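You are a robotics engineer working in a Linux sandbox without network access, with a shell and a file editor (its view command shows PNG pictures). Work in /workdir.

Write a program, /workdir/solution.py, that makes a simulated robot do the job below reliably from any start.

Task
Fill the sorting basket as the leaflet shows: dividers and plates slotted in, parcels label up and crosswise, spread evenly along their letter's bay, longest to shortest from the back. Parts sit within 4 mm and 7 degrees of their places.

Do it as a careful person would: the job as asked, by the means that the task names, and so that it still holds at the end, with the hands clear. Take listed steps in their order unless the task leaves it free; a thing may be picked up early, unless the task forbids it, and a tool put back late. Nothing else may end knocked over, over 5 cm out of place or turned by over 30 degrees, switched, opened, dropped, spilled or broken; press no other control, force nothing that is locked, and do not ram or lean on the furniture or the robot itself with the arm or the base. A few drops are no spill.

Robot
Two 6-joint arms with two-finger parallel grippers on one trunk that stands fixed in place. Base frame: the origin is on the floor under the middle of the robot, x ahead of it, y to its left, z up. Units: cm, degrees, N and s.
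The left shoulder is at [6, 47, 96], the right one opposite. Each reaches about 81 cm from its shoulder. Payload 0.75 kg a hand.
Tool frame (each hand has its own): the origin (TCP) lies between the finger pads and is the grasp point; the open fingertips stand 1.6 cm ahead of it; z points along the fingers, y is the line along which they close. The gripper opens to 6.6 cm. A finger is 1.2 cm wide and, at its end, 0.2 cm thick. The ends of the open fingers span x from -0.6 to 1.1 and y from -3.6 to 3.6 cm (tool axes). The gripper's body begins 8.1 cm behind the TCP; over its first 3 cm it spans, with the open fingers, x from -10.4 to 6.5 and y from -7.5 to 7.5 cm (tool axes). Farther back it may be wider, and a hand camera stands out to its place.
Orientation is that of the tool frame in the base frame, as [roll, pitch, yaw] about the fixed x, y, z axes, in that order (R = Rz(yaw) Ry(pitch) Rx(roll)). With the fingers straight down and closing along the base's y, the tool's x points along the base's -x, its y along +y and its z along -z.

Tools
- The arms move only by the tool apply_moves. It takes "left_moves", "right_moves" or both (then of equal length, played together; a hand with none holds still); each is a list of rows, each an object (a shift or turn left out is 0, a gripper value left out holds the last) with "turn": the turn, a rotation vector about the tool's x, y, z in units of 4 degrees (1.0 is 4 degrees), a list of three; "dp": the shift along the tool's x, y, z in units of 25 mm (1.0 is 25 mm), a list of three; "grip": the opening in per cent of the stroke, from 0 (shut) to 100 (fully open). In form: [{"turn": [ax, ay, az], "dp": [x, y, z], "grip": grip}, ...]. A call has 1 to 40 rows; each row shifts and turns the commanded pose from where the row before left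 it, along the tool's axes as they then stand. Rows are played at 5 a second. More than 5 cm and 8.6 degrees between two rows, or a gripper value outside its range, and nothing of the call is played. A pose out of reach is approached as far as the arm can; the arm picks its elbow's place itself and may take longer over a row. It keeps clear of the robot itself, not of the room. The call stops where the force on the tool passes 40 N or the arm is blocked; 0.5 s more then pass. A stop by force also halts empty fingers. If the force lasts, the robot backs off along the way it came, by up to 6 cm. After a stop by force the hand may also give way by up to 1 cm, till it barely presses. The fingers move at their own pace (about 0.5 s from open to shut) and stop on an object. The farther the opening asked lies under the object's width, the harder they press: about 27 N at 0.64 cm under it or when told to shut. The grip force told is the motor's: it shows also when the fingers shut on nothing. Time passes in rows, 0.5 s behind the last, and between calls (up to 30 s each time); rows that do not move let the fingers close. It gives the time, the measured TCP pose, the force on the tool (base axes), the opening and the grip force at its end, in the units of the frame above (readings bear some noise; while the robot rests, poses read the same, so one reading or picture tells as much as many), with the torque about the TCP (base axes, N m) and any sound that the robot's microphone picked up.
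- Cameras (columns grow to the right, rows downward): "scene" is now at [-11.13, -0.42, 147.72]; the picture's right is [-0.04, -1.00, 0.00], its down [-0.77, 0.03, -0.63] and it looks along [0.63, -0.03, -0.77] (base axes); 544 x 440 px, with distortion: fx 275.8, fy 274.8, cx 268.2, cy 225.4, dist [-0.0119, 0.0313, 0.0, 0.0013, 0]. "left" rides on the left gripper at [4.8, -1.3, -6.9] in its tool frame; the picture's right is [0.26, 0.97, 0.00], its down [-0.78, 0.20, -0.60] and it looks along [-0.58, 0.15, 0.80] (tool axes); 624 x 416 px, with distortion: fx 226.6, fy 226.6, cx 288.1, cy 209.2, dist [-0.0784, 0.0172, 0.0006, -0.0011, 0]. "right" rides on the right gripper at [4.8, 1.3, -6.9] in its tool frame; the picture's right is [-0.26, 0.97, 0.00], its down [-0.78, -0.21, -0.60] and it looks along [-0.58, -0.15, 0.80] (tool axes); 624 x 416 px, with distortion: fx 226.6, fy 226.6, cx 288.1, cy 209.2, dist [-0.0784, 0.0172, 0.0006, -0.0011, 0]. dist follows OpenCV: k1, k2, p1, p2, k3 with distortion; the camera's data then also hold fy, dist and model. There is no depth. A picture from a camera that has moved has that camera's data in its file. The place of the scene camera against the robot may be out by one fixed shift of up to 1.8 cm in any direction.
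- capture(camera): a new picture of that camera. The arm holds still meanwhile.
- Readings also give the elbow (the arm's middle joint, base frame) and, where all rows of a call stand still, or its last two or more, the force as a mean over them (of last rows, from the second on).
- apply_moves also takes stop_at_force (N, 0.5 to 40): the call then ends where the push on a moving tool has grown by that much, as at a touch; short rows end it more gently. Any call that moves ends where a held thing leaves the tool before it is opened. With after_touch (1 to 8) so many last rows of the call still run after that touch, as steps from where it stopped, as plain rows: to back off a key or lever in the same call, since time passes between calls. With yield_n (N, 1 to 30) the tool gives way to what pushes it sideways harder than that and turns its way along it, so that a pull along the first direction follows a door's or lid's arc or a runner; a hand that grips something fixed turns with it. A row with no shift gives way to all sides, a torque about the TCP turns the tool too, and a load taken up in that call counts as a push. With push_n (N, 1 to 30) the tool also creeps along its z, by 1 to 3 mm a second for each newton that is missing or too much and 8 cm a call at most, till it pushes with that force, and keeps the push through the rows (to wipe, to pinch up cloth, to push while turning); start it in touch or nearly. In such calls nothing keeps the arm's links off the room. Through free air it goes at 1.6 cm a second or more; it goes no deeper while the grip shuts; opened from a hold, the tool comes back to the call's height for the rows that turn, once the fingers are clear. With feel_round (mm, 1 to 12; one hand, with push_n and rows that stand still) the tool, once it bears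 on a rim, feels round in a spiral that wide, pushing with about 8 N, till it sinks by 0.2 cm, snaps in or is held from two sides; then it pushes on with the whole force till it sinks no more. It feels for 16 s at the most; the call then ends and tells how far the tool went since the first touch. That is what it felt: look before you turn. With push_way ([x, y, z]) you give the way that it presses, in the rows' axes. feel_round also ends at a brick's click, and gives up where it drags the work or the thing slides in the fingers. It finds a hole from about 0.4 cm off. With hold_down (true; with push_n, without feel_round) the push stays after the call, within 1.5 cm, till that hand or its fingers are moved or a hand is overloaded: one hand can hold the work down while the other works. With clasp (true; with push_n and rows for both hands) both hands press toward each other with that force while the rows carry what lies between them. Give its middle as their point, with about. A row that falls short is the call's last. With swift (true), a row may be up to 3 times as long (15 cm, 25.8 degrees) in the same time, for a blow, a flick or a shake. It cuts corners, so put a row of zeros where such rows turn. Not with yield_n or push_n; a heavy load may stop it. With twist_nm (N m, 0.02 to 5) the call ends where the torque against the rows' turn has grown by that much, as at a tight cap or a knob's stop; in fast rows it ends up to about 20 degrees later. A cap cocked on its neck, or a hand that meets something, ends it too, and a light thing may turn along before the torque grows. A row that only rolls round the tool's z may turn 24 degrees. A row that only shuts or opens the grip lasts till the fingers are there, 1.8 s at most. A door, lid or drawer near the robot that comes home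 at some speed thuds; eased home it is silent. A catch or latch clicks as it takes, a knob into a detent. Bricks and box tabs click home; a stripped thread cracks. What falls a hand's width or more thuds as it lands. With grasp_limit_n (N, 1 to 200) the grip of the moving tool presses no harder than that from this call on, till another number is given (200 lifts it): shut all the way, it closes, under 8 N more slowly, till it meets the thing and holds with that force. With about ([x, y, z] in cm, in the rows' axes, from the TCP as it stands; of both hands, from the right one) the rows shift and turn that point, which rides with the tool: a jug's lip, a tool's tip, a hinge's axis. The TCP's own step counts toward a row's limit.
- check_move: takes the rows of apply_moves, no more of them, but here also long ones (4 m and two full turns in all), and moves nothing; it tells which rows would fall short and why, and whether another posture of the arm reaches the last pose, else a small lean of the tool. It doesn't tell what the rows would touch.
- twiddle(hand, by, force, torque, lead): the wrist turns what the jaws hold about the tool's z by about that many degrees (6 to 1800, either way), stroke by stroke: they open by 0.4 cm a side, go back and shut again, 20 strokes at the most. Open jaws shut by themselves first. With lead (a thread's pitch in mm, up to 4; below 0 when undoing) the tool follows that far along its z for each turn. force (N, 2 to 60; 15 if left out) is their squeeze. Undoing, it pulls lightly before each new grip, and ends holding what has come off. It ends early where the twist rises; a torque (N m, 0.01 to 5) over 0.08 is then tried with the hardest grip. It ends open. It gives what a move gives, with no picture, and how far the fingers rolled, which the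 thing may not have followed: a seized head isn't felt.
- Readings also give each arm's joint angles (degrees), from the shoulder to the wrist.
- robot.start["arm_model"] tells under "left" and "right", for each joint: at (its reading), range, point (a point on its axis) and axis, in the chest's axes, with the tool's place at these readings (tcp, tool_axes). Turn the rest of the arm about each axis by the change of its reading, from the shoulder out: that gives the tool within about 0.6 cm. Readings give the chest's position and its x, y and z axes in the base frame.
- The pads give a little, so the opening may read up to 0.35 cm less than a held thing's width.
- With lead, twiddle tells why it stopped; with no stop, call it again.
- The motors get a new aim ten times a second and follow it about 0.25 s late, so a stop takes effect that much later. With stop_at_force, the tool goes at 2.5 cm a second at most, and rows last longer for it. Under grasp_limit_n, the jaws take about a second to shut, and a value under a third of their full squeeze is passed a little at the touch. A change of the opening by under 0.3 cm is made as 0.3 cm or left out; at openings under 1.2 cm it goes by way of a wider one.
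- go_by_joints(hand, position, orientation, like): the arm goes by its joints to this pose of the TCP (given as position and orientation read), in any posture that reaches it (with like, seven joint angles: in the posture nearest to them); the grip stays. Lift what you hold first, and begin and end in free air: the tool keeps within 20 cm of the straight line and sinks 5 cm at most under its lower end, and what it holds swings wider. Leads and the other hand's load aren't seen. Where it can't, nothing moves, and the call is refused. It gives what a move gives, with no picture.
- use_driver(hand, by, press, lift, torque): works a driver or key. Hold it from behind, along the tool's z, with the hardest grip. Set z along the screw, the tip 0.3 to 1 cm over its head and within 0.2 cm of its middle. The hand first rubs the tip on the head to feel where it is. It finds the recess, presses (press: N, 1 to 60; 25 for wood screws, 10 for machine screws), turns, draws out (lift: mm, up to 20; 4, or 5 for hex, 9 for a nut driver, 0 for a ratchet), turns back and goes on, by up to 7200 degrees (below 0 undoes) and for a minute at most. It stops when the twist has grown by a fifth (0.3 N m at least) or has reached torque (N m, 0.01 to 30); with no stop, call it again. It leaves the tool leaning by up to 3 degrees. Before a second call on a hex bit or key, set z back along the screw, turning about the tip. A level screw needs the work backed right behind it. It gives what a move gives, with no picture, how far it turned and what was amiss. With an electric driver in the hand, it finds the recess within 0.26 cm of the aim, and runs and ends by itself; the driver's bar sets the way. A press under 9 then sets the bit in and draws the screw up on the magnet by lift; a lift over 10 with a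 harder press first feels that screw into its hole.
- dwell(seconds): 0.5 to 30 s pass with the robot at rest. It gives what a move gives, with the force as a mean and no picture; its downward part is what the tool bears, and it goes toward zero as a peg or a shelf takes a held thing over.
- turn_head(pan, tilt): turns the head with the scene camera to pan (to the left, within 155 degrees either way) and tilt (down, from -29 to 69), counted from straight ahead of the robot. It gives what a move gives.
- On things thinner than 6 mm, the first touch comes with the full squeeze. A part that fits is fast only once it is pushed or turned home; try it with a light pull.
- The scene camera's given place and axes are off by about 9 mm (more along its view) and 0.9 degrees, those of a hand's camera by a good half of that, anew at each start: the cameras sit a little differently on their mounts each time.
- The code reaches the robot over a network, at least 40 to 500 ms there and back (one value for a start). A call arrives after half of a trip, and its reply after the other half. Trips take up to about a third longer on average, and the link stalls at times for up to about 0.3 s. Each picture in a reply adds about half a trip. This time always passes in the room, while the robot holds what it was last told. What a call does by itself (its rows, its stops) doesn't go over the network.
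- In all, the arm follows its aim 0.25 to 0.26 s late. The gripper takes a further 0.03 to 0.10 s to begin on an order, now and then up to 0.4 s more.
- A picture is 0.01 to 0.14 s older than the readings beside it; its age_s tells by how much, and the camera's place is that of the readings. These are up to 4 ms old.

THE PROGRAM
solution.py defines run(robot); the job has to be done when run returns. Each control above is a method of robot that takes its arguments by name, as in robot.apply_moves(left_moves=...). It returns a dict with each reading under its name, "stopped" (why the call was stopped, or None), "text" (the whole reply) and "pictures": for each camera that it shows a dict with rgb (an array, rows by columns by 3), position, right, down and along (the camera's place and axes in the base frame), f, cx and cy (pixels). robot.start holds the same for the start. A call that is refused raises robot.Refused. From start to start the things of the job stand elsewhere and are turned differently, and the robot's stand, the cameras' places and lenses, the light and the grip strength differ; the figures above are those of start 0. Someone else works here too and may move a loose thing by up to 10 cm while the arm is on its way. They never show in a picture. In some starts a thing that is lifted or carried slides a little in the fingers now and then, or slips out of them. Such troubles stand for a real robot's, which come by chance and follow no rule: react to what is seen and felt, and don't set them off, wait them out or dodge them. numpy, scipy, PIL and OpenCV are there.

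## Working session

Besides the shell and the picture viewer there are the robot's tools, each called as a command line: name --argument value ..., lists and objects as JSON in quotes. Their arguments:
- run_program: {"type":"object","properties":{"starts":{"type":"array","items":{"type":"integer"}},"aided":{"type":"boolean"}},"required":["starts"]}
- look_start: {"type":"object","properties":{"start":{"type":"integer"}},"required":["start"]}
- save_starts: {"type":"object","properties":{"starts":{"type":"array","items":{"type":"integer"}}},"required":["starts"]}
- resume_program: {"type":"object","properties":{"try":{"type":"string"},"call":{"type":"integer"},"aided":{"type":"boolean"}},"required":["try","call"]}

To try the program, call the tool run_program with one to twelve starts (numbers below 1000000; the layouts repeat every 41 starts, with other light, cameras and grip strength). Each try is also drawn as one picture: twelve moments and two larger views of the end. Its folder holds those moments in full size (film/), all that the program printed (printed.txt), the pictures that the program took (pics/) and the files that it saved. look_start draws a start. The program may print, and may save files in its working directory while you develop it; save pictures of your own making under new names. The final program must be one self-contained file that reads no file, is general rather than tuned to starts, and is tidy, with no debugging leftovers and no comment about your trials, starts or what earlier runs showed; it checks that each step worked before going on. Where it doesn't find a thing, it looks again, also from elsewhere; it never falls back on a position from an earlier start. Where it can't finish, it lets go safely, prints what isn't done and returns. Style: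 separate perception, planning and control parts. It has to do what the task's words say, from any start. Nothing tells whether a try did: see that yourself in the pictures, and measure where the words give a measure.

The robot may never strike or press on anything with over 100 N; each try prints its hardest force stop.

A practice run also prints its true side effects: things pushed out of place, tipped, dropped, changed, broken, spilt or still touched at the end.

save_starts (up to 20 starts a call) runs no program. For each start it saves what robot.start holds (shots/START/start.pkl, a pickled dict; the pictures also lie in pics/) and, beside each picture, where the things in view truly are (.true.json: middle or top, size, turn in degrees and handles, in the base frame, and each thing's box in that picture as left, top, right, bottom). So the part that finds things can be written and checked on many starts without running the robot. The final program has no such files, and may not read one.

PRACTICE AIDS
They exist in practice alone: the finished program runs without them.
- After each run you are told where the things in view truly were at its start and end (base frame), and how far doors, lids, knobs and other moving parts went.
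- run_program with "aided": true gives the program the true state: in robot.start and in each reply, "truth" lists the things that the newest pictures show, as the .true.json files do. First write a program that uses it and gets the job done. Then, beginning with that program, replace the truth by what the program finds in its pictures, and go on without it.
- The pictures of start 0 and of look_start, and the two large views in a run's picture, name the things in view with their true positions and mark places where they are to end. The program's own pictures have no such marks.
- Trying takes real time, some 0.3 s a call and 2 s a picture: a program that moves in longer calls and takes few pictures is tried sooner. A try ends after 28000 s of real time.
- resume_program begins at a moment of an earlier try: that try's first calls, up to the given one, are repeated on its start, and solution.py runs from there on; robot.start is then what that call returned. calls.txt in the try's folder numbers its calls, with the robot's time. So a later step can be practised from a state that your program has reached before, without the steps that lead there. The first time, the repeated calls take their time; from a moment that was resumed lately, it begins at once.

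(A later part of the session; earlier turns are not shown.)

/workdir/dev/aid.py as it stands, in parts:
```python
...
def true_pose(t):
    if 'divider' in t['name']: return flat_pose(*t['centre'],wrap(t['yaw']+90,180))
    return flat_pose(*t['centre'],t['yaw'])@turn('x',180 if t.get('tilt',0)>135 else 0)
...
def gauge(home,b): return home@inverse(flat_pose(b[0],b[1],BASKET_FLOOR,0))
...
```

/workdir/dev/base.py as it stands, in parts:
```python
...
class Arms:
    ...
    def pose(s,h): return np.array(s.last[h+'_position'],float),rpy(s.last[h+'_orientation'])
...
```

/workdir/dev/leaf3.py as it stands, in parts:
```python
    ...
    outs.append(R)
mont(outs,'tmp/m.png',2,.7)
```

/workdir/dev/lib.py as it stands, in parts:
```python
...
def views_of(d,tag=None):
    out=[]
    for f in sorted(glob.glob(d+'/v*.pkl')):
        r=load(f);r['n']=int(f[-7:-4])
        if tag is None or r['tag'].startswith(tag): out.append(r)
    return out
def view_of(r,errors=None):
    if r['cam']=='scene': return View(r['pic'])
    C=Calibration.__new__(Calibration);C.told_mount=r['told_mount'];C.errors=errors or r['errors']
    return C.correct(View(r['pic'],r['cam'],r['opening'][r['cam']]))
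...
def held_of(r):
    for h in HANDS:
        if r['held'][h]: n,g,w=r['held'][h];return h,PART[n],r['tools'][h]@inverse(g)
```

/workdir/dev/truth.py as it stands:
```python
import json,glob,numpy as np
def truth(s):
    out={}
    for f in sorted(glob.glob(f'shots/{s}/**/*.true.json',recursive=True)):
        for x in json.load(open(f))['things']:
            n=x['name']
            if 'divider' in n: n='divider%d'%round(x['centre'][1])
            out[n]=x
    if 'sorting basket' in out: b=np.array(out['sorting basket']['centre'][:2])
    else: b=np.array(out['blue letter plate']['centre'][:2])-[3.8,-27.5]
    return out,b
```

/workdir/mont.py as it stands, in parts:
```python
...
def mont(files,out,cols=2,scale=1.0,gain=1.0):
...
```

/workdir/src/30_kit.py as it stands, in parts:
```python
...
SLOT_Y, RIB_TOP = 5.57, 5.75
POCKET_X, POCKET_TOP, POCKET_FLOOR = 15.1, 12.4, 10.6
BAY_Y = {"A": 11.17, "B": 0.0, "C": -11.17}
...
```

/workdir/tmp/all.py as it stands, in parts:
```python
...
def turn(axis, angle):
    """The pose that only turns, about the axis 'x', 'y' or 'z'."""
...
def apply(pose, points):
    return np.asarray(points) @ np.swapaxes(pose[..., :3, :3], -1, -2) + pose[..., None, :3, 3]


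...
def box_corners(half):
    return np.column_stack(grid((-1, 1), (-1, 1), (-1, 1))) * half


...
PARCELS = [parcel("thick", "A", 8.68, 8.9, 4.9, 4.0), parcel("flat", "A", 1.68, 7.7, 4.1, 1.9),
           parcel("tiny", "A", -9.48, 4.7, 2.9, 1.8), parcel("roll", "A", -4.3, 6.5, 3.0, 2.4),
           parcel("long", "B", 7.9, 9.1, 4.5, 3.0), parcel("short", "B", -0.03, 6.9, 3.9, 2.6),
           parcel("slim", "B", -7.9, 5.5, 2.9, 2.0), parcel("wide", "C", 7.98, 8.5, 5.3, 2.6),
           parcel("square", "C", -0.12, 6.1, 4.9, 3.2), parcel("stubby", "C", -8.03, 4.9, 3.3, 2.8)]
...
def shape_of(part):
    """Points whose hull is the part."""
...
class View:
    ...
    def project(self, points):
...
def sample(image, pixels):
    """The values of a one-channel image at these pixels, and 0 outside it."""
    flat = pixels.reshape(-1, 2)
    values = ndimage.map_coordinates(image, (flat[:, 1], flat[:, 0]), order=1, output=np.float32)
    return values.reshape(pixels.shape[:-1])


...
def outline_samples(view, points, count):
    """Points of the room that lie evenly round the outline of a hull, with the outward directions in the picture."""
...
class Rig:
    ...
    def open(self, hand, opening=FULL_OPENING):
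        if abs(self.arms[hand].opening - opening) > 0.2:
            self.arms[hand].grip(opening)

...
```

```bash
cd /workdir && cat src/64_handling.py dev/harness.py dev/aid.py dev/e8.py dev/e9.py dev/lib.py dev/t2.py dev/mk.sh dev/fake.py
```

```text
# ======================================================================================================================
# Control: taking, passing, placing and inserting parts
# ======================================================================================================================

SQUEEZE = {"parcel": 15.0, "plate": 200.0, "divider": 200.0}


def centred(grip):
    """The grip after the fingers have squared the part up and pushed it to their middle."""
    axis = np.argmax(abs(grip[:3, 1]))
    closing = np.eye(3)[axis] * np.sign(grip[axis, 1])
    rotation = Rotation.from_rotvec(np.cross(grip[:3, 1], closing)).as_matrix() @ grip[:3, :3]
    return make_pose(rotation, apply(grip, [PAD])[0] * (closing == 0) - rotation @ PAD)


class Handler:
    """Carries out the steps of a plan, and checks each."""

    def __init__(self, rig, eyes):
        self.rig, self.eyes, self.world = rig, eyes, rig.world

    def _along(self, hand, poses, speed, **options):
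        joints = solve_joints(hand, poses)
        joints = joints[~np.isnan(joints).any(axis=1)]
        if not len(joints) or not self.rig.arms[hand].follow(joints, speed, **options):
            raise Trouble(f"the {hand} arm did not get through")

    def holds(self, hand):
        held = self.rig.held[hand]
        return held is not None and -0.6 < self.rig.arms[hand].opening - held.width < 0.6 and self.rig.arms[hand].opening > 0.1

    def _shut_on(self, hand, held):
        arm = self.rig.arms[hand]
        arm.grip(0, SQUEEZE[held.part.kind])
        self.rig.held[hand] = held
        LOG('  shut', hand, held.width, arm.opening, arm.reply[hand + '_grip_force'])
        if not self.holds(hand):
            self.rig.held[hand] = None
        return self.holds(hand)

    def _withdraw(self, part, reach):
        arm = self.rig.arms[reach.hand]
        self.rig.held[reach.hand] = None
        arm.grip(reach.opening)
        self._along(reach.hand, way_up(reach.hand, part, arm.tool, reach.lift, loaded=False)[1:], 2.0)

    def pick(self, part, reach):
        """Takes a part up. Tells whether it did; where the part lies elsewhere than planned, it only notes that."""
        hand, arm = reach.hand, self.rig.arms[reach.hand]
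        self.rig.open(hand)
        self.rig.go(hand, solve_joints(hand, way_up(hand, part, reach.tool, reach.lift, loaded=False)[-1]))
        pose = self.eyes.confirm(part, hand)
        shifted, turned = difference(pose, reach.pose)
        if shifted > 0.5 or turned > 6:
            return False
        tool = pose @ inverse(reach.pose) @ reach.tool
        way = way_up(hand, part, tool, reach.lift, loaded=False)
        self.rig.open(hand, reach.opening)
        self._along(hand, way[-2:2:-1], 2.5)
        arm.settle(way[3], (0.25, 0.25, 0.4, 2, 2, 2), tries=3)
        self._along(hand, way[2::-1], 1.5)
        arm.settle(tool, (0.2, 0.2, 0.15, 1.5, 1.5, 1.0), tries=3)
        LOG('  at pick', to_vector(inverse(tool) @ arm.tool))
        if not self._shut_on(hand, Held(part, centred(reach.grip @ inverse(tool) @ arm.tool), reach.width)):
            self._withdraw(part, reach)
            raise Trouble(f"the fingers missed the {part.name}")
        del self.world.poses[part]
        self.rig.picture(hand)
        self._along(hand, way_up(hand, part, arm.tool, reach.lift, loaded=True)[1:], 1.5)
        self.eyes.check_grip(hand)
        return True

    def put(self, reach):
        """Sets the held part down, or slots it in."""
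        hand, arm, held = reach.hand, self.rig.arms[reach.hand], self.rig.held[reach.hand]
        part = held.part
        self.rig.go(hand, solve_joints(hand, way_up(hand, part, reach.tool, reach.lift, loaded=True)[-1]))
        before = self.world.basket
        self.eyes.check_grip(hand)
        pose = self.world.basket @ inverse(before) @ reach.pose if self.world.in_basket(reach.pose) else reach.pose
        tool = pose @ inverse(reach.pose) @ reach.tool @ inverse(reach.grip) @ held.grip
        way = way_up(hand, part, tool, reach.lift, loaded=True)
        middle = inverse(held.grip)[:3, 3]
        entry = {"parcel": 0.0, "plate": POCKET_TOP - POCKET_FLOOR, "divider": RIB_TOP}[part.kind]
        above = shift(z=entry + 0.8) @ tool
        self._along(hand, np.array([*way[way[:, 2, 3] > above[2, 3] + 1][-2::-1], above]), 2.0)
        if part.kind == "parcel":
            arm.settle(above, (0.2, 0.2, 0.3, 2, 2, 2), middle, tries=3)
            self.eyes.check_grip(hand)
            self._along(hand, [shift(z=0.12) @ tool][0][None], 1.0)
            arm.settle(shift(z=0.12) @ tool, (0.1, 0.1, 0.12, 2, 2, 1.5), middle)
        else:
            self._insert(hand, tool, entry)
        LOG('  at put', to_vector(tool @ inverse(held.grip) @ inverse(arm.tool @ inverse(held.grip)))[3:], (arm.tool @ inverse(held.grip) - tool @ inverse(held.grip))[:3, 3])
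        self.eyes.check_grip(hand)
        self.world.poses[part] = pose
        self._withdraw(part, reach)

    def _insert(self, hand, tool, entry):
        arm, held = self.rig.arms[hand], self.rig.held[hand]
        foot = (inverse(held.grip) @ shift(z=-held.part.size[2] / 2))[:3, 3]
        for attempt in range(6):
            above = shift(z=entry + 0.5) @ tool
            if attempt:
                self._along(hand, above[None], 1.0)
            arm.settle(above, (0.08, 0.08, 0.2, 0.8, 0.8, 0.3), foot)
            LOG('  above', (apply(arm.tool, [foot]) - apply(above, [foot]))[0], to_vector(arm.tool @ inverse(above))[3:], arm.reply[hand + '_wrist_force'])
            if not attempt:
                self.eyes.check_grip(hand)
            inside = shift(z=entry - 0.9) @ tool
            arm.line(inside, 0.7, free=False)
            LOG('  tried', (apply(arm.tool, [foot]) - apply(inside, [foot]))[0], to_vector(arm.tool @ inverse(inside))[3:], arm.reply[hand + '_wrist_force'])
            if apply(arm.tool, [foot])[0, 2] < apply(inside, [foot])[0, 2] + 0.4:
                break
        else:
            raise Trouble(f"the {held.part.name} does not go in")
        for z in (0.3, -0.2, -0.7):
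            arm.line(shift(z=z) @ tool, 1.0, free=False)
            LOG('  down', z, (apply(arm.tool, [foot]) - apply(tool, [foot]))[0], arm.reply[hand + '_wrist_force'])

    def hand_over(self, giver, step):
        rig, taker, held = self.rig, step.hand, self.rig.held[giver]
        arm = rig.arms[taker]
        rig.go(giver, solve_joints(giver, step.pose @ held.grip))
        rig.open(taker)
        pose = rig.arms[giver].tool @ inverse(held.grip)
        rig.route(taker, solve_joints(taker, pose @ step.grip @ shift(z=-HANDOVER_BACK)))
        self.eyes.check_offer(giver)
        tool = pose @ step.grip
        rig.open(taker, min(step.width + 2 * HANDOVER_GAP, FULL_OPENING))
        arm.line(tool @ shift(z=-3.0), 2.0)
        arm.settle(tool @ shift(z=-3.0), (0.2, 0.2, 0.2, 2, 2, 2), tries=3)
        arm.line(tool, 1.2)
        arm.settle(tool, (0.15, 0.15, 0.15, 2, 2, 2), tries=3)
        LOG('  at handover', to_vector(inverse(tool) @ arm.tool))
        taken = self._shut_on(taker, Held(held.part, centred(inverse(pose) @ arm.tool), step.width))
        leaver, width = (giver, held.width) if taken else (taker, step.width)
        rig.held[leaver] = None
        rig.arms[leaver].grip(width + 2 * HANDOVER_GAP)
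        rig.arms[leaver].line(rig.arms[leaver].tool @ shift(z=-HANDOVER_BACK), 2.0)
        self.eyes.check_offer(other(leaver))
        rig.park(leaver)
        if not taken:
            raise Trouble(f"the {taker} hand missed the {held.part.name}")



# ---- dev harness
import pickle, time, traceback
np.set_printoptions(precision=2,suppress=True,linewidth=220)
T0=time.time()
def LOG(*a):
    with open('log.txt','a') as f: print(*a,file=f)
DOWN=np.diag([-1.,1,-1,1])
class Spy:
    """records every picture with the truth"""
    def __init__(s,robot): s.r=robot;s.start=robot.start;s.n=0;s.truth={};s.note('',robot.start);s.calls=0;s.tag='';s.rig=None;s.t=0
    def note(s,cam,r):
        for t in r.get('truth',[]):
            k=t['name']
            if 'divider' in k:
                old=[q for q in s.truth if 'divider' in q]
                k=min(old,key=lambda q:np.linalg.norm(np.subtract(s.truth[q]['centre'],t['centre']))) if len(old)==2 else 'divider%d'%len(old)
            s.truth[k]=t
    def __getattr__(s,k):
        f=getattr(s.r,k)
        def g(**a):
            s.calls+=1;r=f(**a);s.t=r.get('time_s',s.t)
            if r.get('stopped'): LOG('  STOP',s.calls,r['stopped'])
            if k=='capture':
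                cam=a['camera'];s.note(cam,r);s.last=r;rig=s.rig;d=dict(pic=r['pictures'][cam],cam=cam,truth=r.get('truth'),tag=s.tag,call=s.calls)
                if rig is not None and rig.world is not None:
                    w=rig.world
                    d.update(opening={h:rig.arms[h].opening for h in HANDS},tools={h:rig.arms[h].tool for h in HANDS},errors=dict(rig.calibration.errors),told_mount=rig.calibration.told_mount,basket=w.basket,home=w.home,
                        poses={p.name:q for p,q in w.poses.items()},stands=list(w.stands),held={h:v and (v.part.name,v.grip,v.width) for h,v in rig.held.items()})
                pickle.dump(d,open('v%03d.pkl'%s.n,'wb'));s.n+=1
            return r
        return g

# ---- dev: truth helpers
BY_NAME={p.name:p for p in PARTS};BY_NAME.update({'blue letter plate':PLATES[0],'green letter plate':PLATES[1],'yellow letter plate':PLATES[2]})
def true_pose(t):
    if 'divider' in t['name']: return flat_pose(*t['centre'],wrap(t['yaw']+90,180))
    return flat_pose(*t['centre'],t['yaw'])@turn('x',180 if t.get('tilt',0)>135 else 0)
def true_world(things,b=None):
    things=list(things)
    for t in things:
        if t['name']=='sorting basket': b=t['centre'][:2]
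    w=World(flat_pose(*b,BASKET_FLOOR,0))
    D=sorted([t for t in things if 'divider' in t['name']],key=lambda t:-t['centre'][1])
    for p,t in list(zip(DIVIDERS,D))+[(BY_NAME[t['name']],t) for t in things if t['name'] in BY_NAME]:
        w.poses[p]=true_pose(t)
        if p.kind!='parcel': w.stands.append(stand_of(p,w.poses[p]))
    return w
def gauge(home,b): return home@inverse(flat_pose(b[0],b[1],BASKET_FLOOR,0))
def guarded(f):
    def run(robot):
        try: f(robot)
        except Exception: LOG(traceback.format_exc()[-1500:])
    return run
def seed_world(S,w):
    T=S.truth;b=T['sorting basket']['centre'][:2];S.G=gauge(w.home,b);tw=true_world(T.values(),b)
    w.poses={p:S.G@q for p,q in tw.poses.items()};w.stands=[(S.G@q,h) for q,h in tw.stands]
def truth_for(S,part,near):
    c=[t for t in S.truth.values() if (BY_NAME.get(t['name']) is part) or (part.kind=='divider' and 'divider' in t['name'])]
    if not c: return None
    return min(c,key=lambda t:np.linalg.norm(apply(S.G,[t['centre']])[0]-near[:3,3]))
def truth_error(S,part,pose,fresh=True):
    t=truth_for(S,part,pose)
    if t is None or (fresh and not any(t is x for x in S.last.get('truth',[]))): return 'unseen'
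    p=S.G@true_pose(t)
    return 'truth-est %s yaw %.0f tilt %s (est tilt %.0f)'%((p-pose)[:3,3],wrap(yaw_of(p)-yaw_of(pose)),t.get('tilt'),np.degrees(np.arccos(np.clip(pose[2,2],-1,1))))
class TrueEyes:
    def __init__(s,rig,S): s.rig,s.S=rig,S
    def floor(s,v):
        w=s.rig.world;f=sight_floor(v,w.basket,1.5)
        if f is None: return 'no floor'
        B=v.pose@inverse(f.camera);mid=shift(*f.middle);e=to_vector(inverse(w.basket@mid)@B@mid)
        if f.holes>80 and abs(e[:2]).max()<.4: w.move_basket(w.basket@mid@flat_pose(e[0],e[1],0,e[5])@inverse(mid))
        return 'floor %d lead %.0f %s'%(f.holes,f.lead,e)
    def confirm(s,part,hand):
        s.S.tag='confirm '+part.name;v=s.rig.picture(hand);w=s.rig.world
        p=s.S.G@true_pose(truth_for(s.S,part,w.poses[part]))
        if abs(wrap(yaw_of(p)-yaw_of(w.poses[part])))>150: p=p@turn('z',180)
        w.poses[part]=p;return p
    def check_grip(s,hand):
        h=s.rig.held[hand];s.S.tag='grip '+h.part.name;v=s.rig.picture(hand)
        LOG('  v%d grip'%(s.S.n-1),truth_error(s.S,h.part,v.tool@inverse(h.grip)),s.floor(v))
    def check_offer(s,giver):
        h=s.rig.held[giver];s.S.tag='offer '+h.part.name;v=s.rig.picture(other(giver))
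        LOG('  v%d offer'%(s.S.n-1),truth_error(s.S,h.part,s.rig.arms[giver].tool@inverse(h.grip)))
    def result(s,part,hand):
        s.S.tag='result '+part.name;s.rig.open(hand);v=s.rig.picture(hand);f=s.floor(v);w=s.rig.world
        LOG('  v%d RESULT'%(s.S.n-1),truth_error(s.S,part,w.poses[part]),f)
def describe(st):
    if isinstance(st,Handover): return 'handover to %s at %s'%(st.hand,st.pose[:3,3])
    G=st.pose@st.grip
    return '%s axis %s pad %s lean %.0f tip %.0f at %s'%(st.hand,'xyz'[np.argmax(abs(st.grip[:3,1]))],apply(st.grip,[PAD])[0],np.degrees(np.arccos(np.clip(-G[2,2],-1,1))),difference(G,st.tool)[1],st.pose[:3,3])
@guarded
def run(robot):
    S=Spy(robot);rig=Rig(S);S.rig=rig
    ti=rig.take_in
    def take(view,doubt):
        s=sight_floor(view,rig.world.basket,doubt)
        e=s and to_vector(inverse(rig.world.basket)@view.pose@inverse(s.camera))
        r=ti(view,doubt)
        if S.tag!='cal' or not r: LOG(S.n-1,view.hand[0],s and (s.holes,round(s.lead)),e,r,rig.world.basket[:2,3],'%.2f'%yaw_of(rig.world.basket))
        return r
    rig.take_in=take
    S.tag='cal';rig.calibrate();w=rig.world
    for h in HANDS: rig.park(h)
    S.tag='scene';rig.overview()
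    seed_world(S,w)
    S.tag='survey'
    for h in HANDS:
        spots=[(-11,29),(-11,41),(1,41),(1,29),(13,29),(13,41),(17,10)] if h=='left' else [(-11,-28),(-8,-38),(8,-38),(2,-27),(12,-27)]
        for x,y in spots:
            try:
                o=rig.viewpoints(h,(w.board@shift(x,y,3))[:3,3],(22,26,31),BOARD_TOP+15)
                rig.look_from(h,o,0.2*o.distance+0.002*o.tilt**2)
            except Trouble as e: LOG(x,y,e)
    S.tag='slide';b=w.basket[:2,3]
    goal=w.home@shift(max(40-b[0],-13),np.clip(-3-b[1],-2,2))
    h=rig.slide_basket(goal);LOG('goal',goal[:2,3],yaw_of(goal))
    for k in (h,other(h)): rig.study_floor(k,2,2.0)
    LOG(S.t,time.time()-T0)
    h=rig.slide_basket(w.home);rig.study_floor(h,1,2.0);rig.park(h);LOG('home',w.home[:2,3],yaw_of(w.home))
@guarded
def run(robot):
    S=Spy(robot);rig=Rig(S);S.rig=rig
    S.tag='cal';rig.calibrate();w=rig.world
    for h in HANDS: rig.park(h)
    S.tag='scene';rig.overview();seed_world(S,w)
    S.tag='slide';b=w.basket[:2,3]
    if b[0]>43:
        h=rig.slide_basket(w.home@shift(max(40-b[0],-13),np.clip(-3-b[1],-2,2)))
        for k in (h,other(h)): rig.study_floor(k,2,2.0)
    E=TrueEyes(rig,S);H=Handler(rig,E)
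    for p in PARTS:
        if p not in w.poses: continue
        LOG(p.name,'t=%.0f'%S.t,'real %.0f'%(time.time()-T0),'call',S.calls)
        try:
            for it in range(5):
                P=Planner(w,p,w.target(p));hand=next((h for h in HANDS if rig.held[h]),None)
                if hand is None:
                    st=P.from_rest(w.poses[p]);LOG(' pick',describe(st));H.pick(p,st);continue
                st=P.from_hand(hand,rig.held[hand].grip,rig.held[hand].width);LOG(' then',describe(st))
                if isinstance(st,Handover): H.hand_over(hand,st);continue
                done=difference(st.pose,w.target(p))[0]<.01
                H.put(st);E.result(p,hand)
                if done: break
        except Trouble as e:
            LOG('TROUBLE',e)
            if any(rig.held.values()): break
    for h in HANDS: rig.park(h)
    S.tag='end';rig.overview()
import glob,pickle,sys,time
sys.path.insert(0,'/workdir');sys.path.insert(0,'/workdir/dev')
exec(compile(''.join(open(f).read() for f in sorted(glob.glob('/workdir/src/*.py'))),'/workdir/tmp/all.py','exec'))
open('/workdir/tmp/all.py','w').write(''.join(open(f).read() for f in sorted(glob.glob('/workdir/src/*.py'))))
np.set_printoptions(precision=2,suppress=True,linewidth=220)
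from mont import mont
from truth import truth
def load(f): return pickle.load(open(f,'rb'))
exec(open('/workdir/dev/aid.py').read())
def views_of(d,tag=None):
    out=[]
    for f in sorted(glob.glob(d+'/v*.pkl')):
        r=load(f);r['n']=int(f[-7:-4])
        if tag is None or r['tag'].startswith(tag): out.append(r)
    return out
def view_of(r,errors=None):
    if r['cam']=='scene': return View(r['pic'])
    C=Calibration.__new__(Calibration);C.told_mount=r['told_mount'];C.errors=errors or r['errors']
    return C.correct(View(r['pic'],r['cam'],r['opening'][r['cam']]))
def crop_overlay(v,shapes,centre,half=70,z=4,gain=1.4,lines=()):
    c=np.round(v.project(np.array([centre],float))[0]).astype(int)
    M=np.array([[z,0,(half-c[0])*z],[0,z,(half-c[1])*z]],float)
    im=cv2.warpAffine(v.rgb[...,::-1].copy(),M,(2*half*z,2*half*z),flags=cv2.INTER_CUBIC);im=(255*(im/255.)**(1/gain)).astype(np.uint8)
    for pts,col in shapes:
        p=v.project(outline_samples(v,pts,120)[0])@M[:,:2].T+M[:,2];cv2.polylines(im,[np.round(p).astype(np.int32)],True,col,1,cv2.LINE_AA)
    for pts,col in lines:
        for p in v.project(pts)@M[:,:2].T+M[:,2]: cv2.circle(im,tuple(np.round(p).astype(int)),1,col,-1)
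    return im
PART={p.name:p for p in PARTS}
def held_of(r):
    for h in HANDS:
        if r['held'][h]: n,g,w=r['held'][h];return h,PART[n],r['tools'][h]@inverse(g)
exec(open('/workdir/dev/lib.py').read())
def lean(r): 
    G=r.pose@r.grip
    return 'l%d/t%d'%(round(np.degrees(np.arccos(np.clip(-G[2,2],-1,1)))),round(difference(G,r.tool)[1]))
def ax(g): return 'xyz'[np.argmax(abs(g[:3,1]))]
def sim(s,verbose=True):
    T,b=truth(s);w=true_world(T.values(),b);out=[]
    miss=[p.name for p in PARTS if p not in w.poses]
    x=max(40,b[0]-13);w.basket=flat_pose(x,b[1]+np.clip(-3-b[1],-2,2),BASKET_FLOOR,0);t0=time.time()
    for p in PARTS:
        if p not in w.poses: continue
        txt=p.name.split()[0 if p.kind!='plate' else 1]+':'
        try:
            for it in range(4):
                P=Planner(w,p,w.target(p));r=P.from_rest(w.poses[p]);h,g,wd=r.hand,r.grip,r.width
                txt+=' %.0f %s%s(%s)'%(P.plan.cost,h[0],ax(g),lean(r))
                for k in range(3):
                    st=P.from_hand(h,g,wd)
                    if isinstance(st,Handover): h,g,wd=st.hand,st.grip,st.width;txt+='>>%s%s'%(h[0],ax(g))
                    else: break
                w.poses[p]=st.pose;done=difference(st.pose,w.target(p))[0]<.01
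                txt+='->%s(%s)'%('T' if done else 'R%d,%d'%tuple(st.pose[:2,3]),lean(st))
                if done: break
        except Trouble as e:
            txt+=' FAIL';w.poses[p]=w.target(p)
        out.append(txt)
    print(s,b,miss,'%.0fs'%(time.time()-t0),' | '.join(out),flush=True)
if __name__=='__main__':
    for s in map(int,sys.argv[1:]): sim(s)
#!/bin/bash
cd /workdir; cat src/*.py dev/harness.py dev/aid.py dev/$1.py > solution.py; python3 -m py_compile solution.py
# dry run with an ideal robot (catches crashes)
exec(open('/workdir/dev/lib.py').read())
st=load('shots/0/start.pkl');T,b=truth(0)
class Fake:
    start=st
    def __init__(s): s.T={h:read_tool(st,h) for h in HANDS};s.w={h:6.6 for h in HANDS}
    def apply_moves(s,**k):
        r={'stopped':None}
        for h in HANDS:
            for row in k.get(h+'_moves',[]):
                s.T[h]=s.T[h]@from_vector(np.r_[np.array(row.get('dp',[0,0,0]))*2.5,np.array(row.get('turn',[0,0,0]))*4]);s.w[h]=row.get('grip',s.w[h]/.066)*.066
            r.update({h+'_position':s.T[h][:3,3],h+'_orientation':Rotation.from_matrix(s.T[h][:3,:3]).as_euler('xyz',degrees=True),h+'_width':s.w[h],h+'_wrist_force':[0,0,0]})
        return r
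    def capture(s,camera):
        p=dict(st['pictures'][camera])
        if camera!='scene':
            C=s.T[camera]@inverse(read_tool(st,camera))@View(p).pose;p.update(right=C[:3,0],down=C[:3,1],along=C[:3,2],position=C[:3,3])
        return {'pictures':{camera:p}}
LOG=print
if __name__=='__main__':
    rig=Rig(Fake());rig.take_in=lambda v,d:(print(v.hand,v.joints,v.pose[:3,3]) or True);t=time.time();rig.calibrate();print(time.time()-t)
    rig.slide_basket(shift(-13)@rig.world.basket)
```

```bash
cd /workdir && sed -i 's/POCKET_X, POCKET_TOP, POCKET_FLOOR = 15.1, 12.4, 10.6/POCKET_X, POCKET_TOP, POCKET_FLOOR = 15.1, 12.4, 10.85/' src/30_kit.py && cat mont.py | head -30; cat > tmp/a.py <<'E'
exec(open('/workdir/dev/lib.py').read())
for s in (0,9):
    V=views_of('runs/014_start%d'%s,'survey')
    print(s,len(V),[v['cam'][0] for v in V])
    ims=[(255*(v['pic']['rgb'][...,::-1]/255.)**(1/1.3)).astype(np.uint8) for v in V]
    while len(ims)%3: ims.append(ims[0]*0)
    cv2.imwrite('tmp/sv%d.png'%s,np.vstack([np.hstack(ims[i:i+3]) for i in range(0,len(ims),3)]))
E
python3 tmp/a.py
```

```text
import sys,cv2,numpy as np
def mont(files,out,cols=2,scale=1.0,gain=1.0):
    ims=[cv2.imread(f) if isinstance(f,str) else f for f in files]
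    h=max(i.shape[0] for i in ims); w=max(i.shape[1] for i in ims)
    rows=(len(ims)+cols-1)//cols
    M=np.zeros((rows*h,cols*w,3),np.uint8)
    for k,i in enumerate(ims):
        M[(k//cols)*h:(k//cols)*h+i.shape[0],(k%cols)*w:(k%cols)*w+i.shape[1]]=i
    if scale!=1: M=cv2.resize(M,None,fx=scale,fy=scale,interpolation=cv2.INTER_CUBIC if scale>1 else cv2.INTER_AREA)
    if gain!=1: M=(255*(M/255.)**(1/gain)).astype(np.uint8)
    cv2.imwrite(out,M)
if __name__=='__main__':
    mont(sys.argv[5:],sys.argv[1],int(sys.argv[2]),float(sys.argv[3]),float(sys.argv[4]))
0 11 ['l', 'l', 'l', 'l', 'l', 'l', 'r', 'r', 'r', 'r', 'r']
9 11 ['l', 'l', 'l', 'l', 'l', 'l', 'r', 'r', 'r', 'r', 'r']
```

View /workdir/tmp/sv9.png

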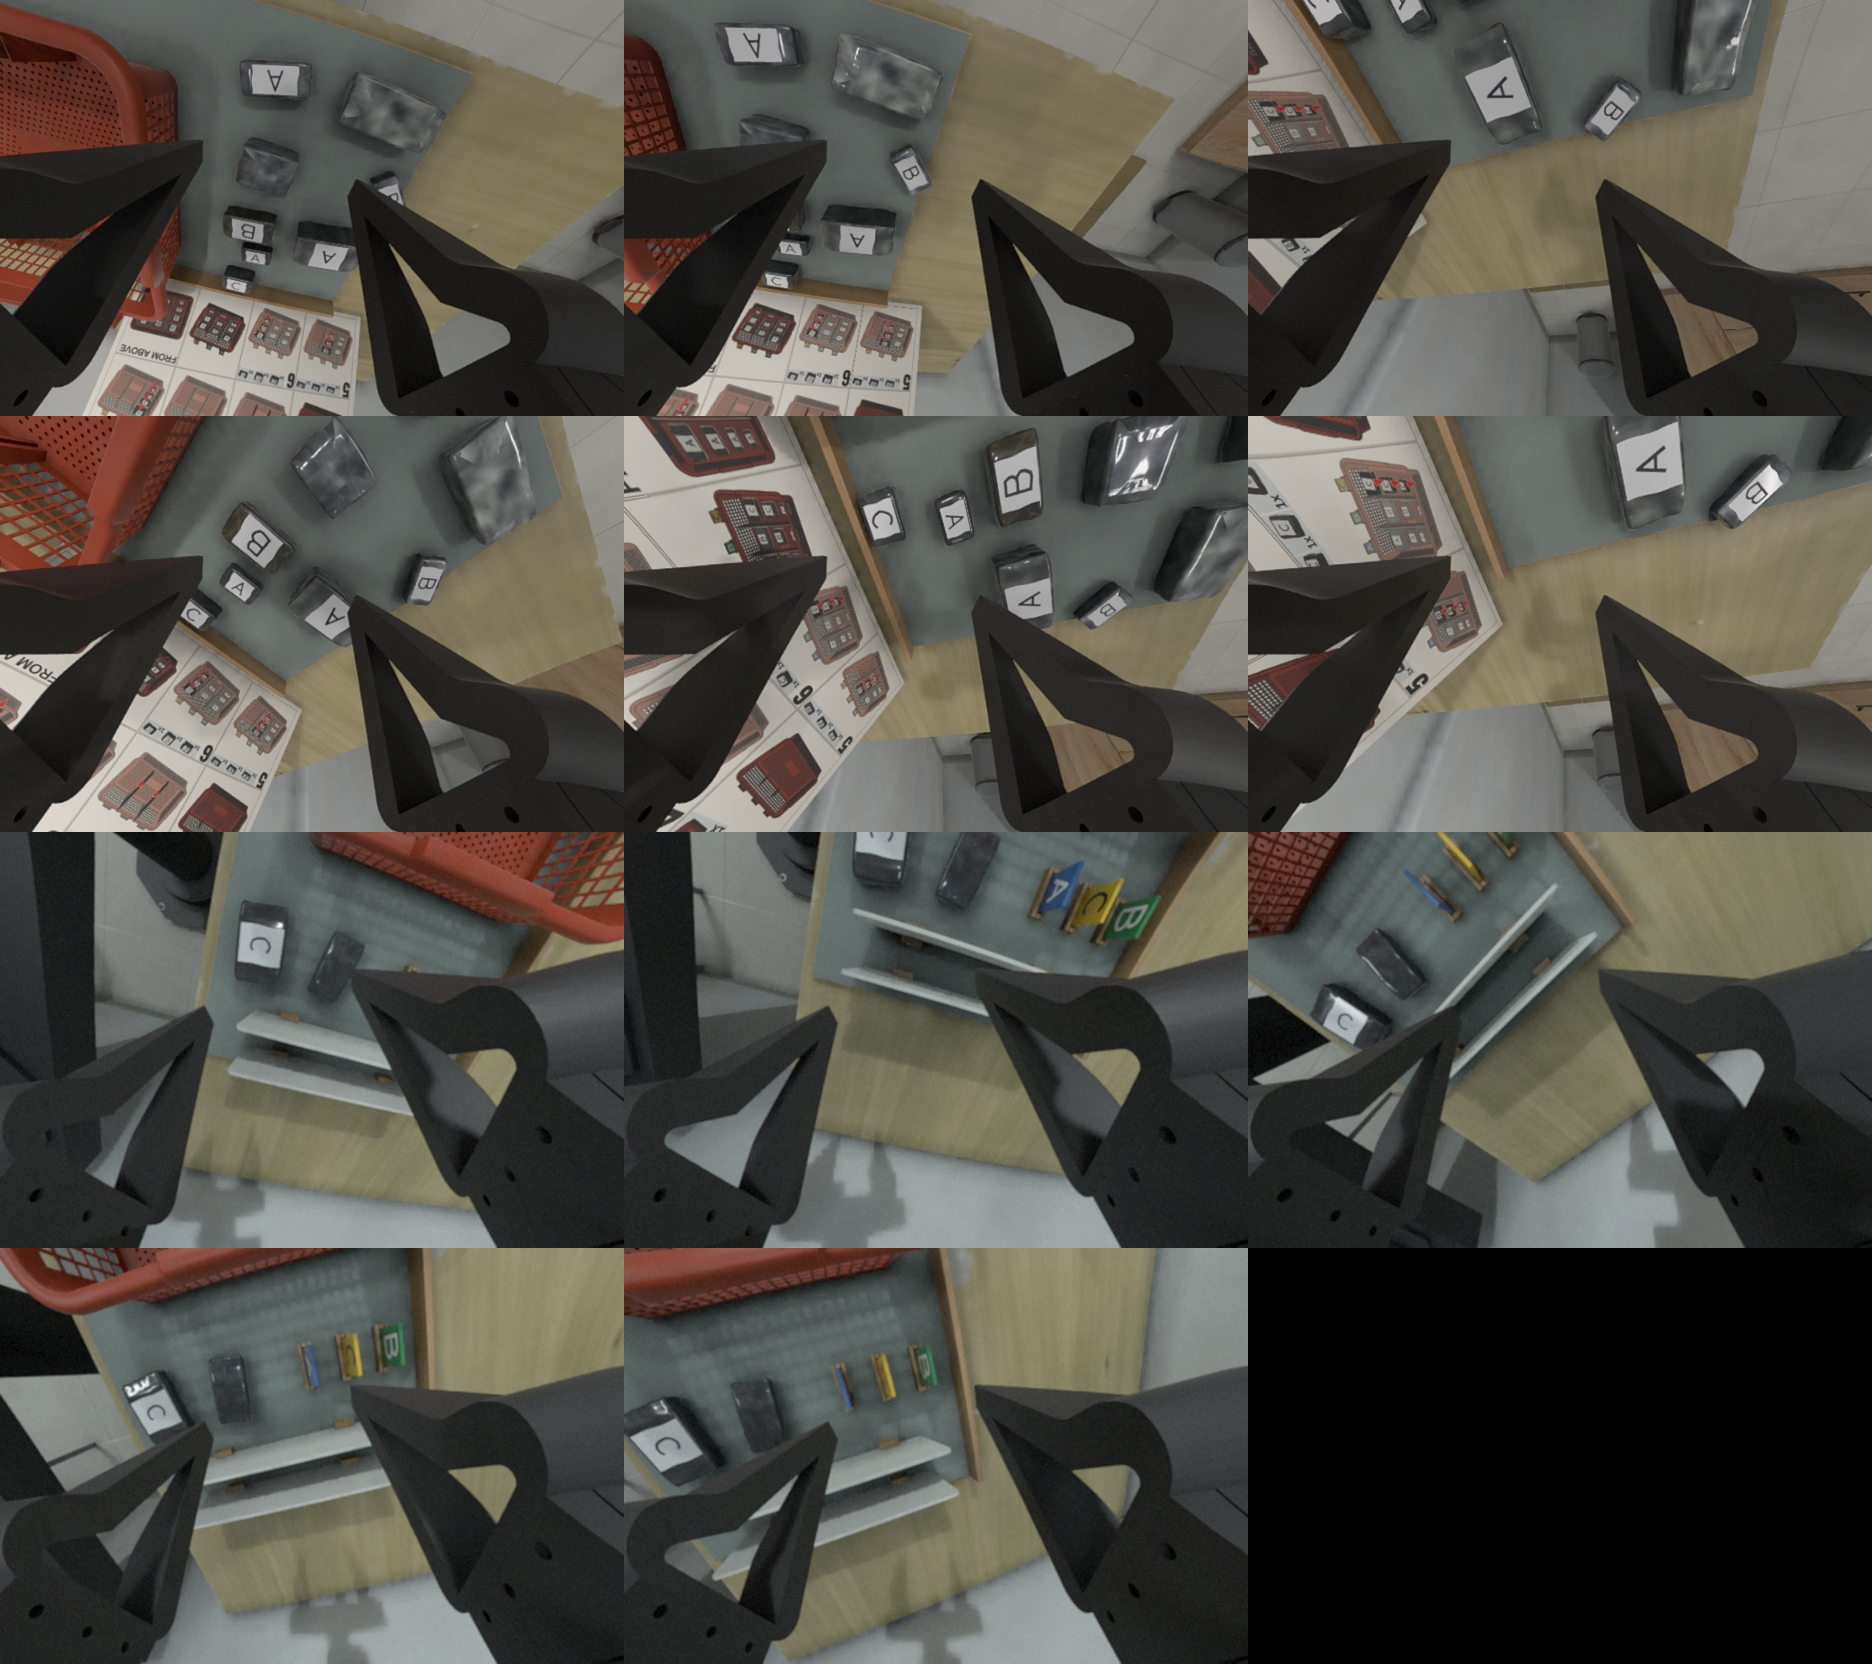

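```bash
cd /workdir && cat > tmp/b.py <<'E'
exec(open('/workdir/dev/lib.py').read())
def gauge_of(V):
    b=[t for r in V for t in (r['truth'] or []) if t['name']=='sorting basket'][0]['centre'][:2]
    return b
def rect(v,pose,z,half=(5.2,3.2),res=0.04):
    x,y=np.meshgrid(np.arange(-half[0],half[0],res),np.arange(half[1],-half[1],-res))
    p=v.project(apply(pose,np.stack([x,y,0*x+z],-1).reshape(-1,3))).reshape(x.shape+(2,)).astype(np.float32)
    return cv2.remap(v.rgb[...,::-1].copy(),p[...,0],p[...,1],cv2.INTER_CUBIC)
rows={p.name:[] for p in PARCELS}
for d in ['runs/014_start0','runs/014_start4','runs/014_start9','runs/014_start12','runs/015_start9']:
    V=views_of(d);s=int(d.split('start')[1]);b=truth(s)[1]
    for p in PARCELS:
        best=[]
        for r in V:
            if r['cam']=='scene' or not r['tag'].startswith(('survey','result') if '014' in d else ('result',)): continue
            t=[t for t in r['truth'] if t['name']==p.name]
            if not t: continue
            v=view_of(r);G=gauge(r['home'],b);P=G@true_pose(t[0])
            if t[0].get('tilt',0)>135: P=P@turn('x',180)
            if '015' in d and P[1,3]>25 or '015' in d and P[1,3]<-20: continue
            c=apply(P,box_corners(p.size/2));f=sample(v.free,v.project(c)).min()
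            ray=P[:3,3]-v.pose[:3,3];sc=np.linalg.norm(ray)**2/-ray[2]
            if f>.9: best.append((sc,r['n'],v,P))
        best.sort(key=lambda b:b[0])
        im=np.zeros((160,260,3),np.uint8)
        if best:
            sc,n,v,P=best[0];im=rect(v,P,p.size[2]/2);im=(255*(im/255.)**(1/1.3)).astype(np.uint8)
            h=p.size/2/0.04;cv2.rectangle(im,(int(130-h[0]),int(80-h[1])),(int(130+h[0]),int(80+h[1])),(0,255,0),1);cv2.drawMarker(im,(130,80),(0,0,255),0,8)
        rows[p.name].append(im[:160,:260])
cv2.imwrite('tmp/rect.png',np.vstack([np.hstack(r) for r in rows.values()]))
E
python3 tmp/b.py
```

```text
(no output)
```

View /workdir/tmp/rect.png

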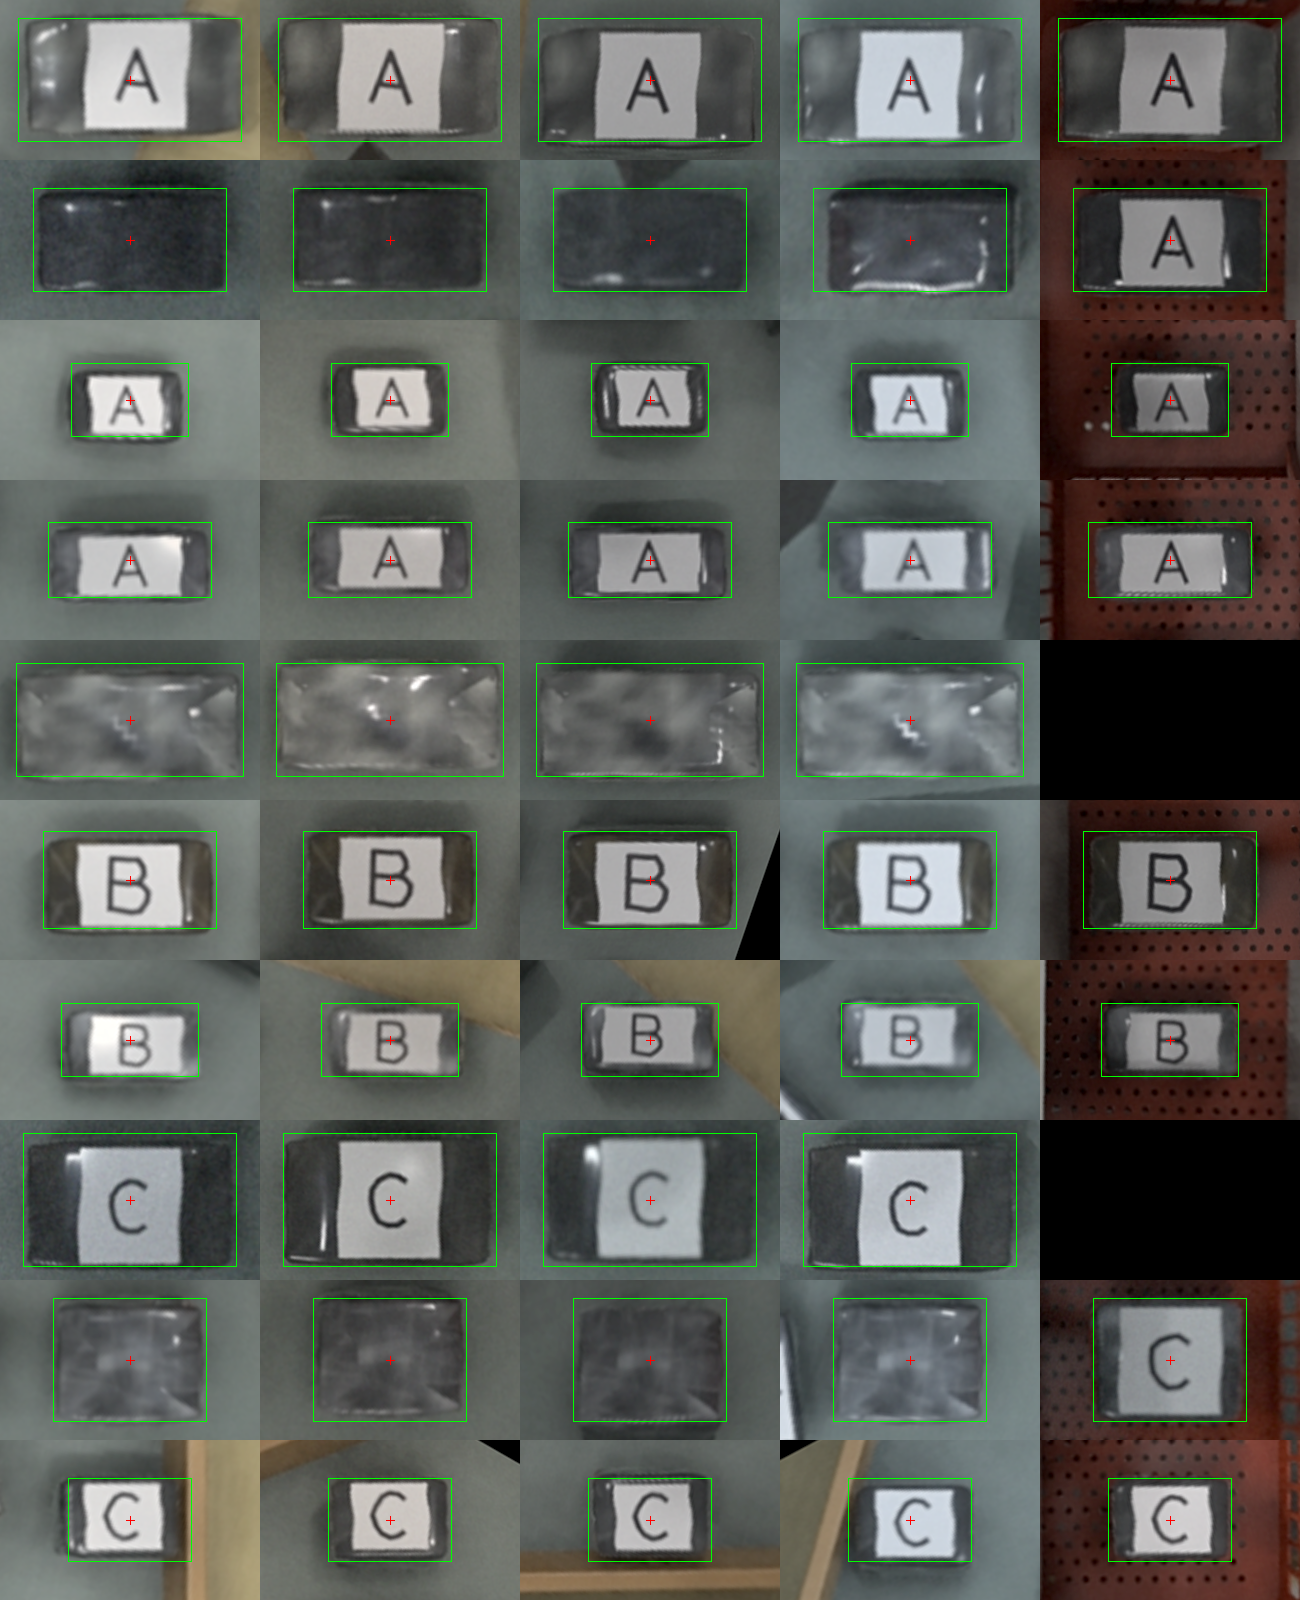

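```bash
cd /workdir && cat > tmp/c.py <<'E'
exec(open('/workdir/dev/lib.py').read())
V=views_of('runs/015_start9')
print([(r['n'],r['tag'].replace(' parcel','')) for r in V if r['n']>18])
sel=[r for r in V if r['tag'].startswith(('grip','offer')) and 'parcel' in r['tag']]
ims=[];last=None;cnt={}
for r in sel:
    cnt[r['tag']]=cnt.get(r['tag'],0)+1
    if r['tag'].startswith('grip') and cnt[r['tag']] not in (2,) : continue
    v=view_of(r);im=(255*(v.rgb[...,::-1]/255.)**(1/1.4)).astype(np.uint8).copy();h,p,P=held_of(r)
    cv2.polylines(im,[np.round(v.project(outline_samples(v,apply(P,shape_of(p)),100)[0])).astype(np.int32)],True,(0,255,0),1)
    cv2.putText(im,'%d %s'%(r['n'],r['tag']),(5,20),0,.6,(0,255,255),2);ims.append(im)
mont(ims,'tmp/m.png',4,0.75)
E
python3 tmp/c.py
```

```text
[(19, 'confirm left divider'), (20, 'confirm left divider'), (21, 'grip left divider'), (22, 'offer left divider'), (23, 'offer left divider'), (24, 'grip left divider'), (25, 'grip left divider'), (26, 'grip left divider'), (27, 'result left divider'), (28, 'confirm right divider'), (29, 'confirm right divider'), (30, 'grip right divider'), (31, 'grip right divider'), (32, 'grip right divider'), (33, 'grip right divider'), (34, 'result right divider'), (35, 'confirm plate B'), (36, 'confirm plate B'), (37, 'grip plate B'), (38, 'grip plate B'), (39, 'grip plate B'), (40, 'grip plate B'), (41, 'result plate B'), (42, 'confirm plate B'), (43, 'confirm plate B'), (44, 'grip plate B'), (45, 'grip plate B'), (46, 'grip plate B'), (47, 'grip plate B'), (48, 'result plate B'), (49, 'confirm plate C'), (50, 'confirm plate C'), (51, 'grip plate C'), (52, 'grip plate C'), (53, 'grip plate C'), (54, 'grip plate C'), (55, 'result plate C'), (56, 'confirm thick'), (57, 'confirm thick'), (58, 'grip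 thick'), (59, 'grip thick'), (60, 'grip thick'), (61, 'grip thick'), (62, 'result thick'), (63, 'confirm flat'), (64, 'confirm flat'), (65, 'grip flat'), (66, 'offer flat'), (67, 'offer flat'), (68, 'grip flat'), (69, 'grip flat'), (70, 'grip flat'), (71, 'result flat'), (72, 'confirm tiny'), (73, 'confirm tiny'), (74, 'grip tiny'), (75, 'grip tiny'), (76, 'grip tiny'), (77, 'grip tiny'), (78, 'result tiny'), (79, 'confirm roll'), (80, 'confirm roll'), (81, 'grip roll'), (82, 'grip roll'), (83, 'grip roll'), (84, 'grip roll'), (85, 'result roll'), (86, 'confirm short'), (87, 'confirm short'), (88, 'grip short'), (89, 'grip short'), (90, 'grip short'), (91, 'grip short'), (92, 'result short'), (93, 'confirm slim'), (94, 'confirm slim'), (95, 'grip slim'), (96, 'grip slim'), (97, 'grip slim'), (98, 'grip slim'), (99, 'result slim'), (100, 'confirm wide'), (101, 'confirm wide'), (102, 'grip wide'), (103, 'grip wide'), (104, 'grip wide'), (105, 'grip wide'), (106, 'result wide'), (107, 'confirm square'), (108, 'confirm square'), (109, 'grip square'), (110, 'offer square'), (111, 'offer square'), (112, 'grip square'), (113, 'grip square'), (114, 'grip square'), (115, 'result square'), (116, 'confirm stubby'), (117, 'confirm stubby'), (118, 'grip stubby'), (119, 'grip stubby'), (120, 'grip stubby'), (121, 'grip stubby'), (122, 'result stubby'), (123, 'confirm stubby'), (124, 'confirm stubby'), (125, 'grip stubby'), (126, 'grip stubby'), (127, 'grip stubby'), (128, 'grip stubby'), (129, 'result stubby'), (130, 'end')]
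```

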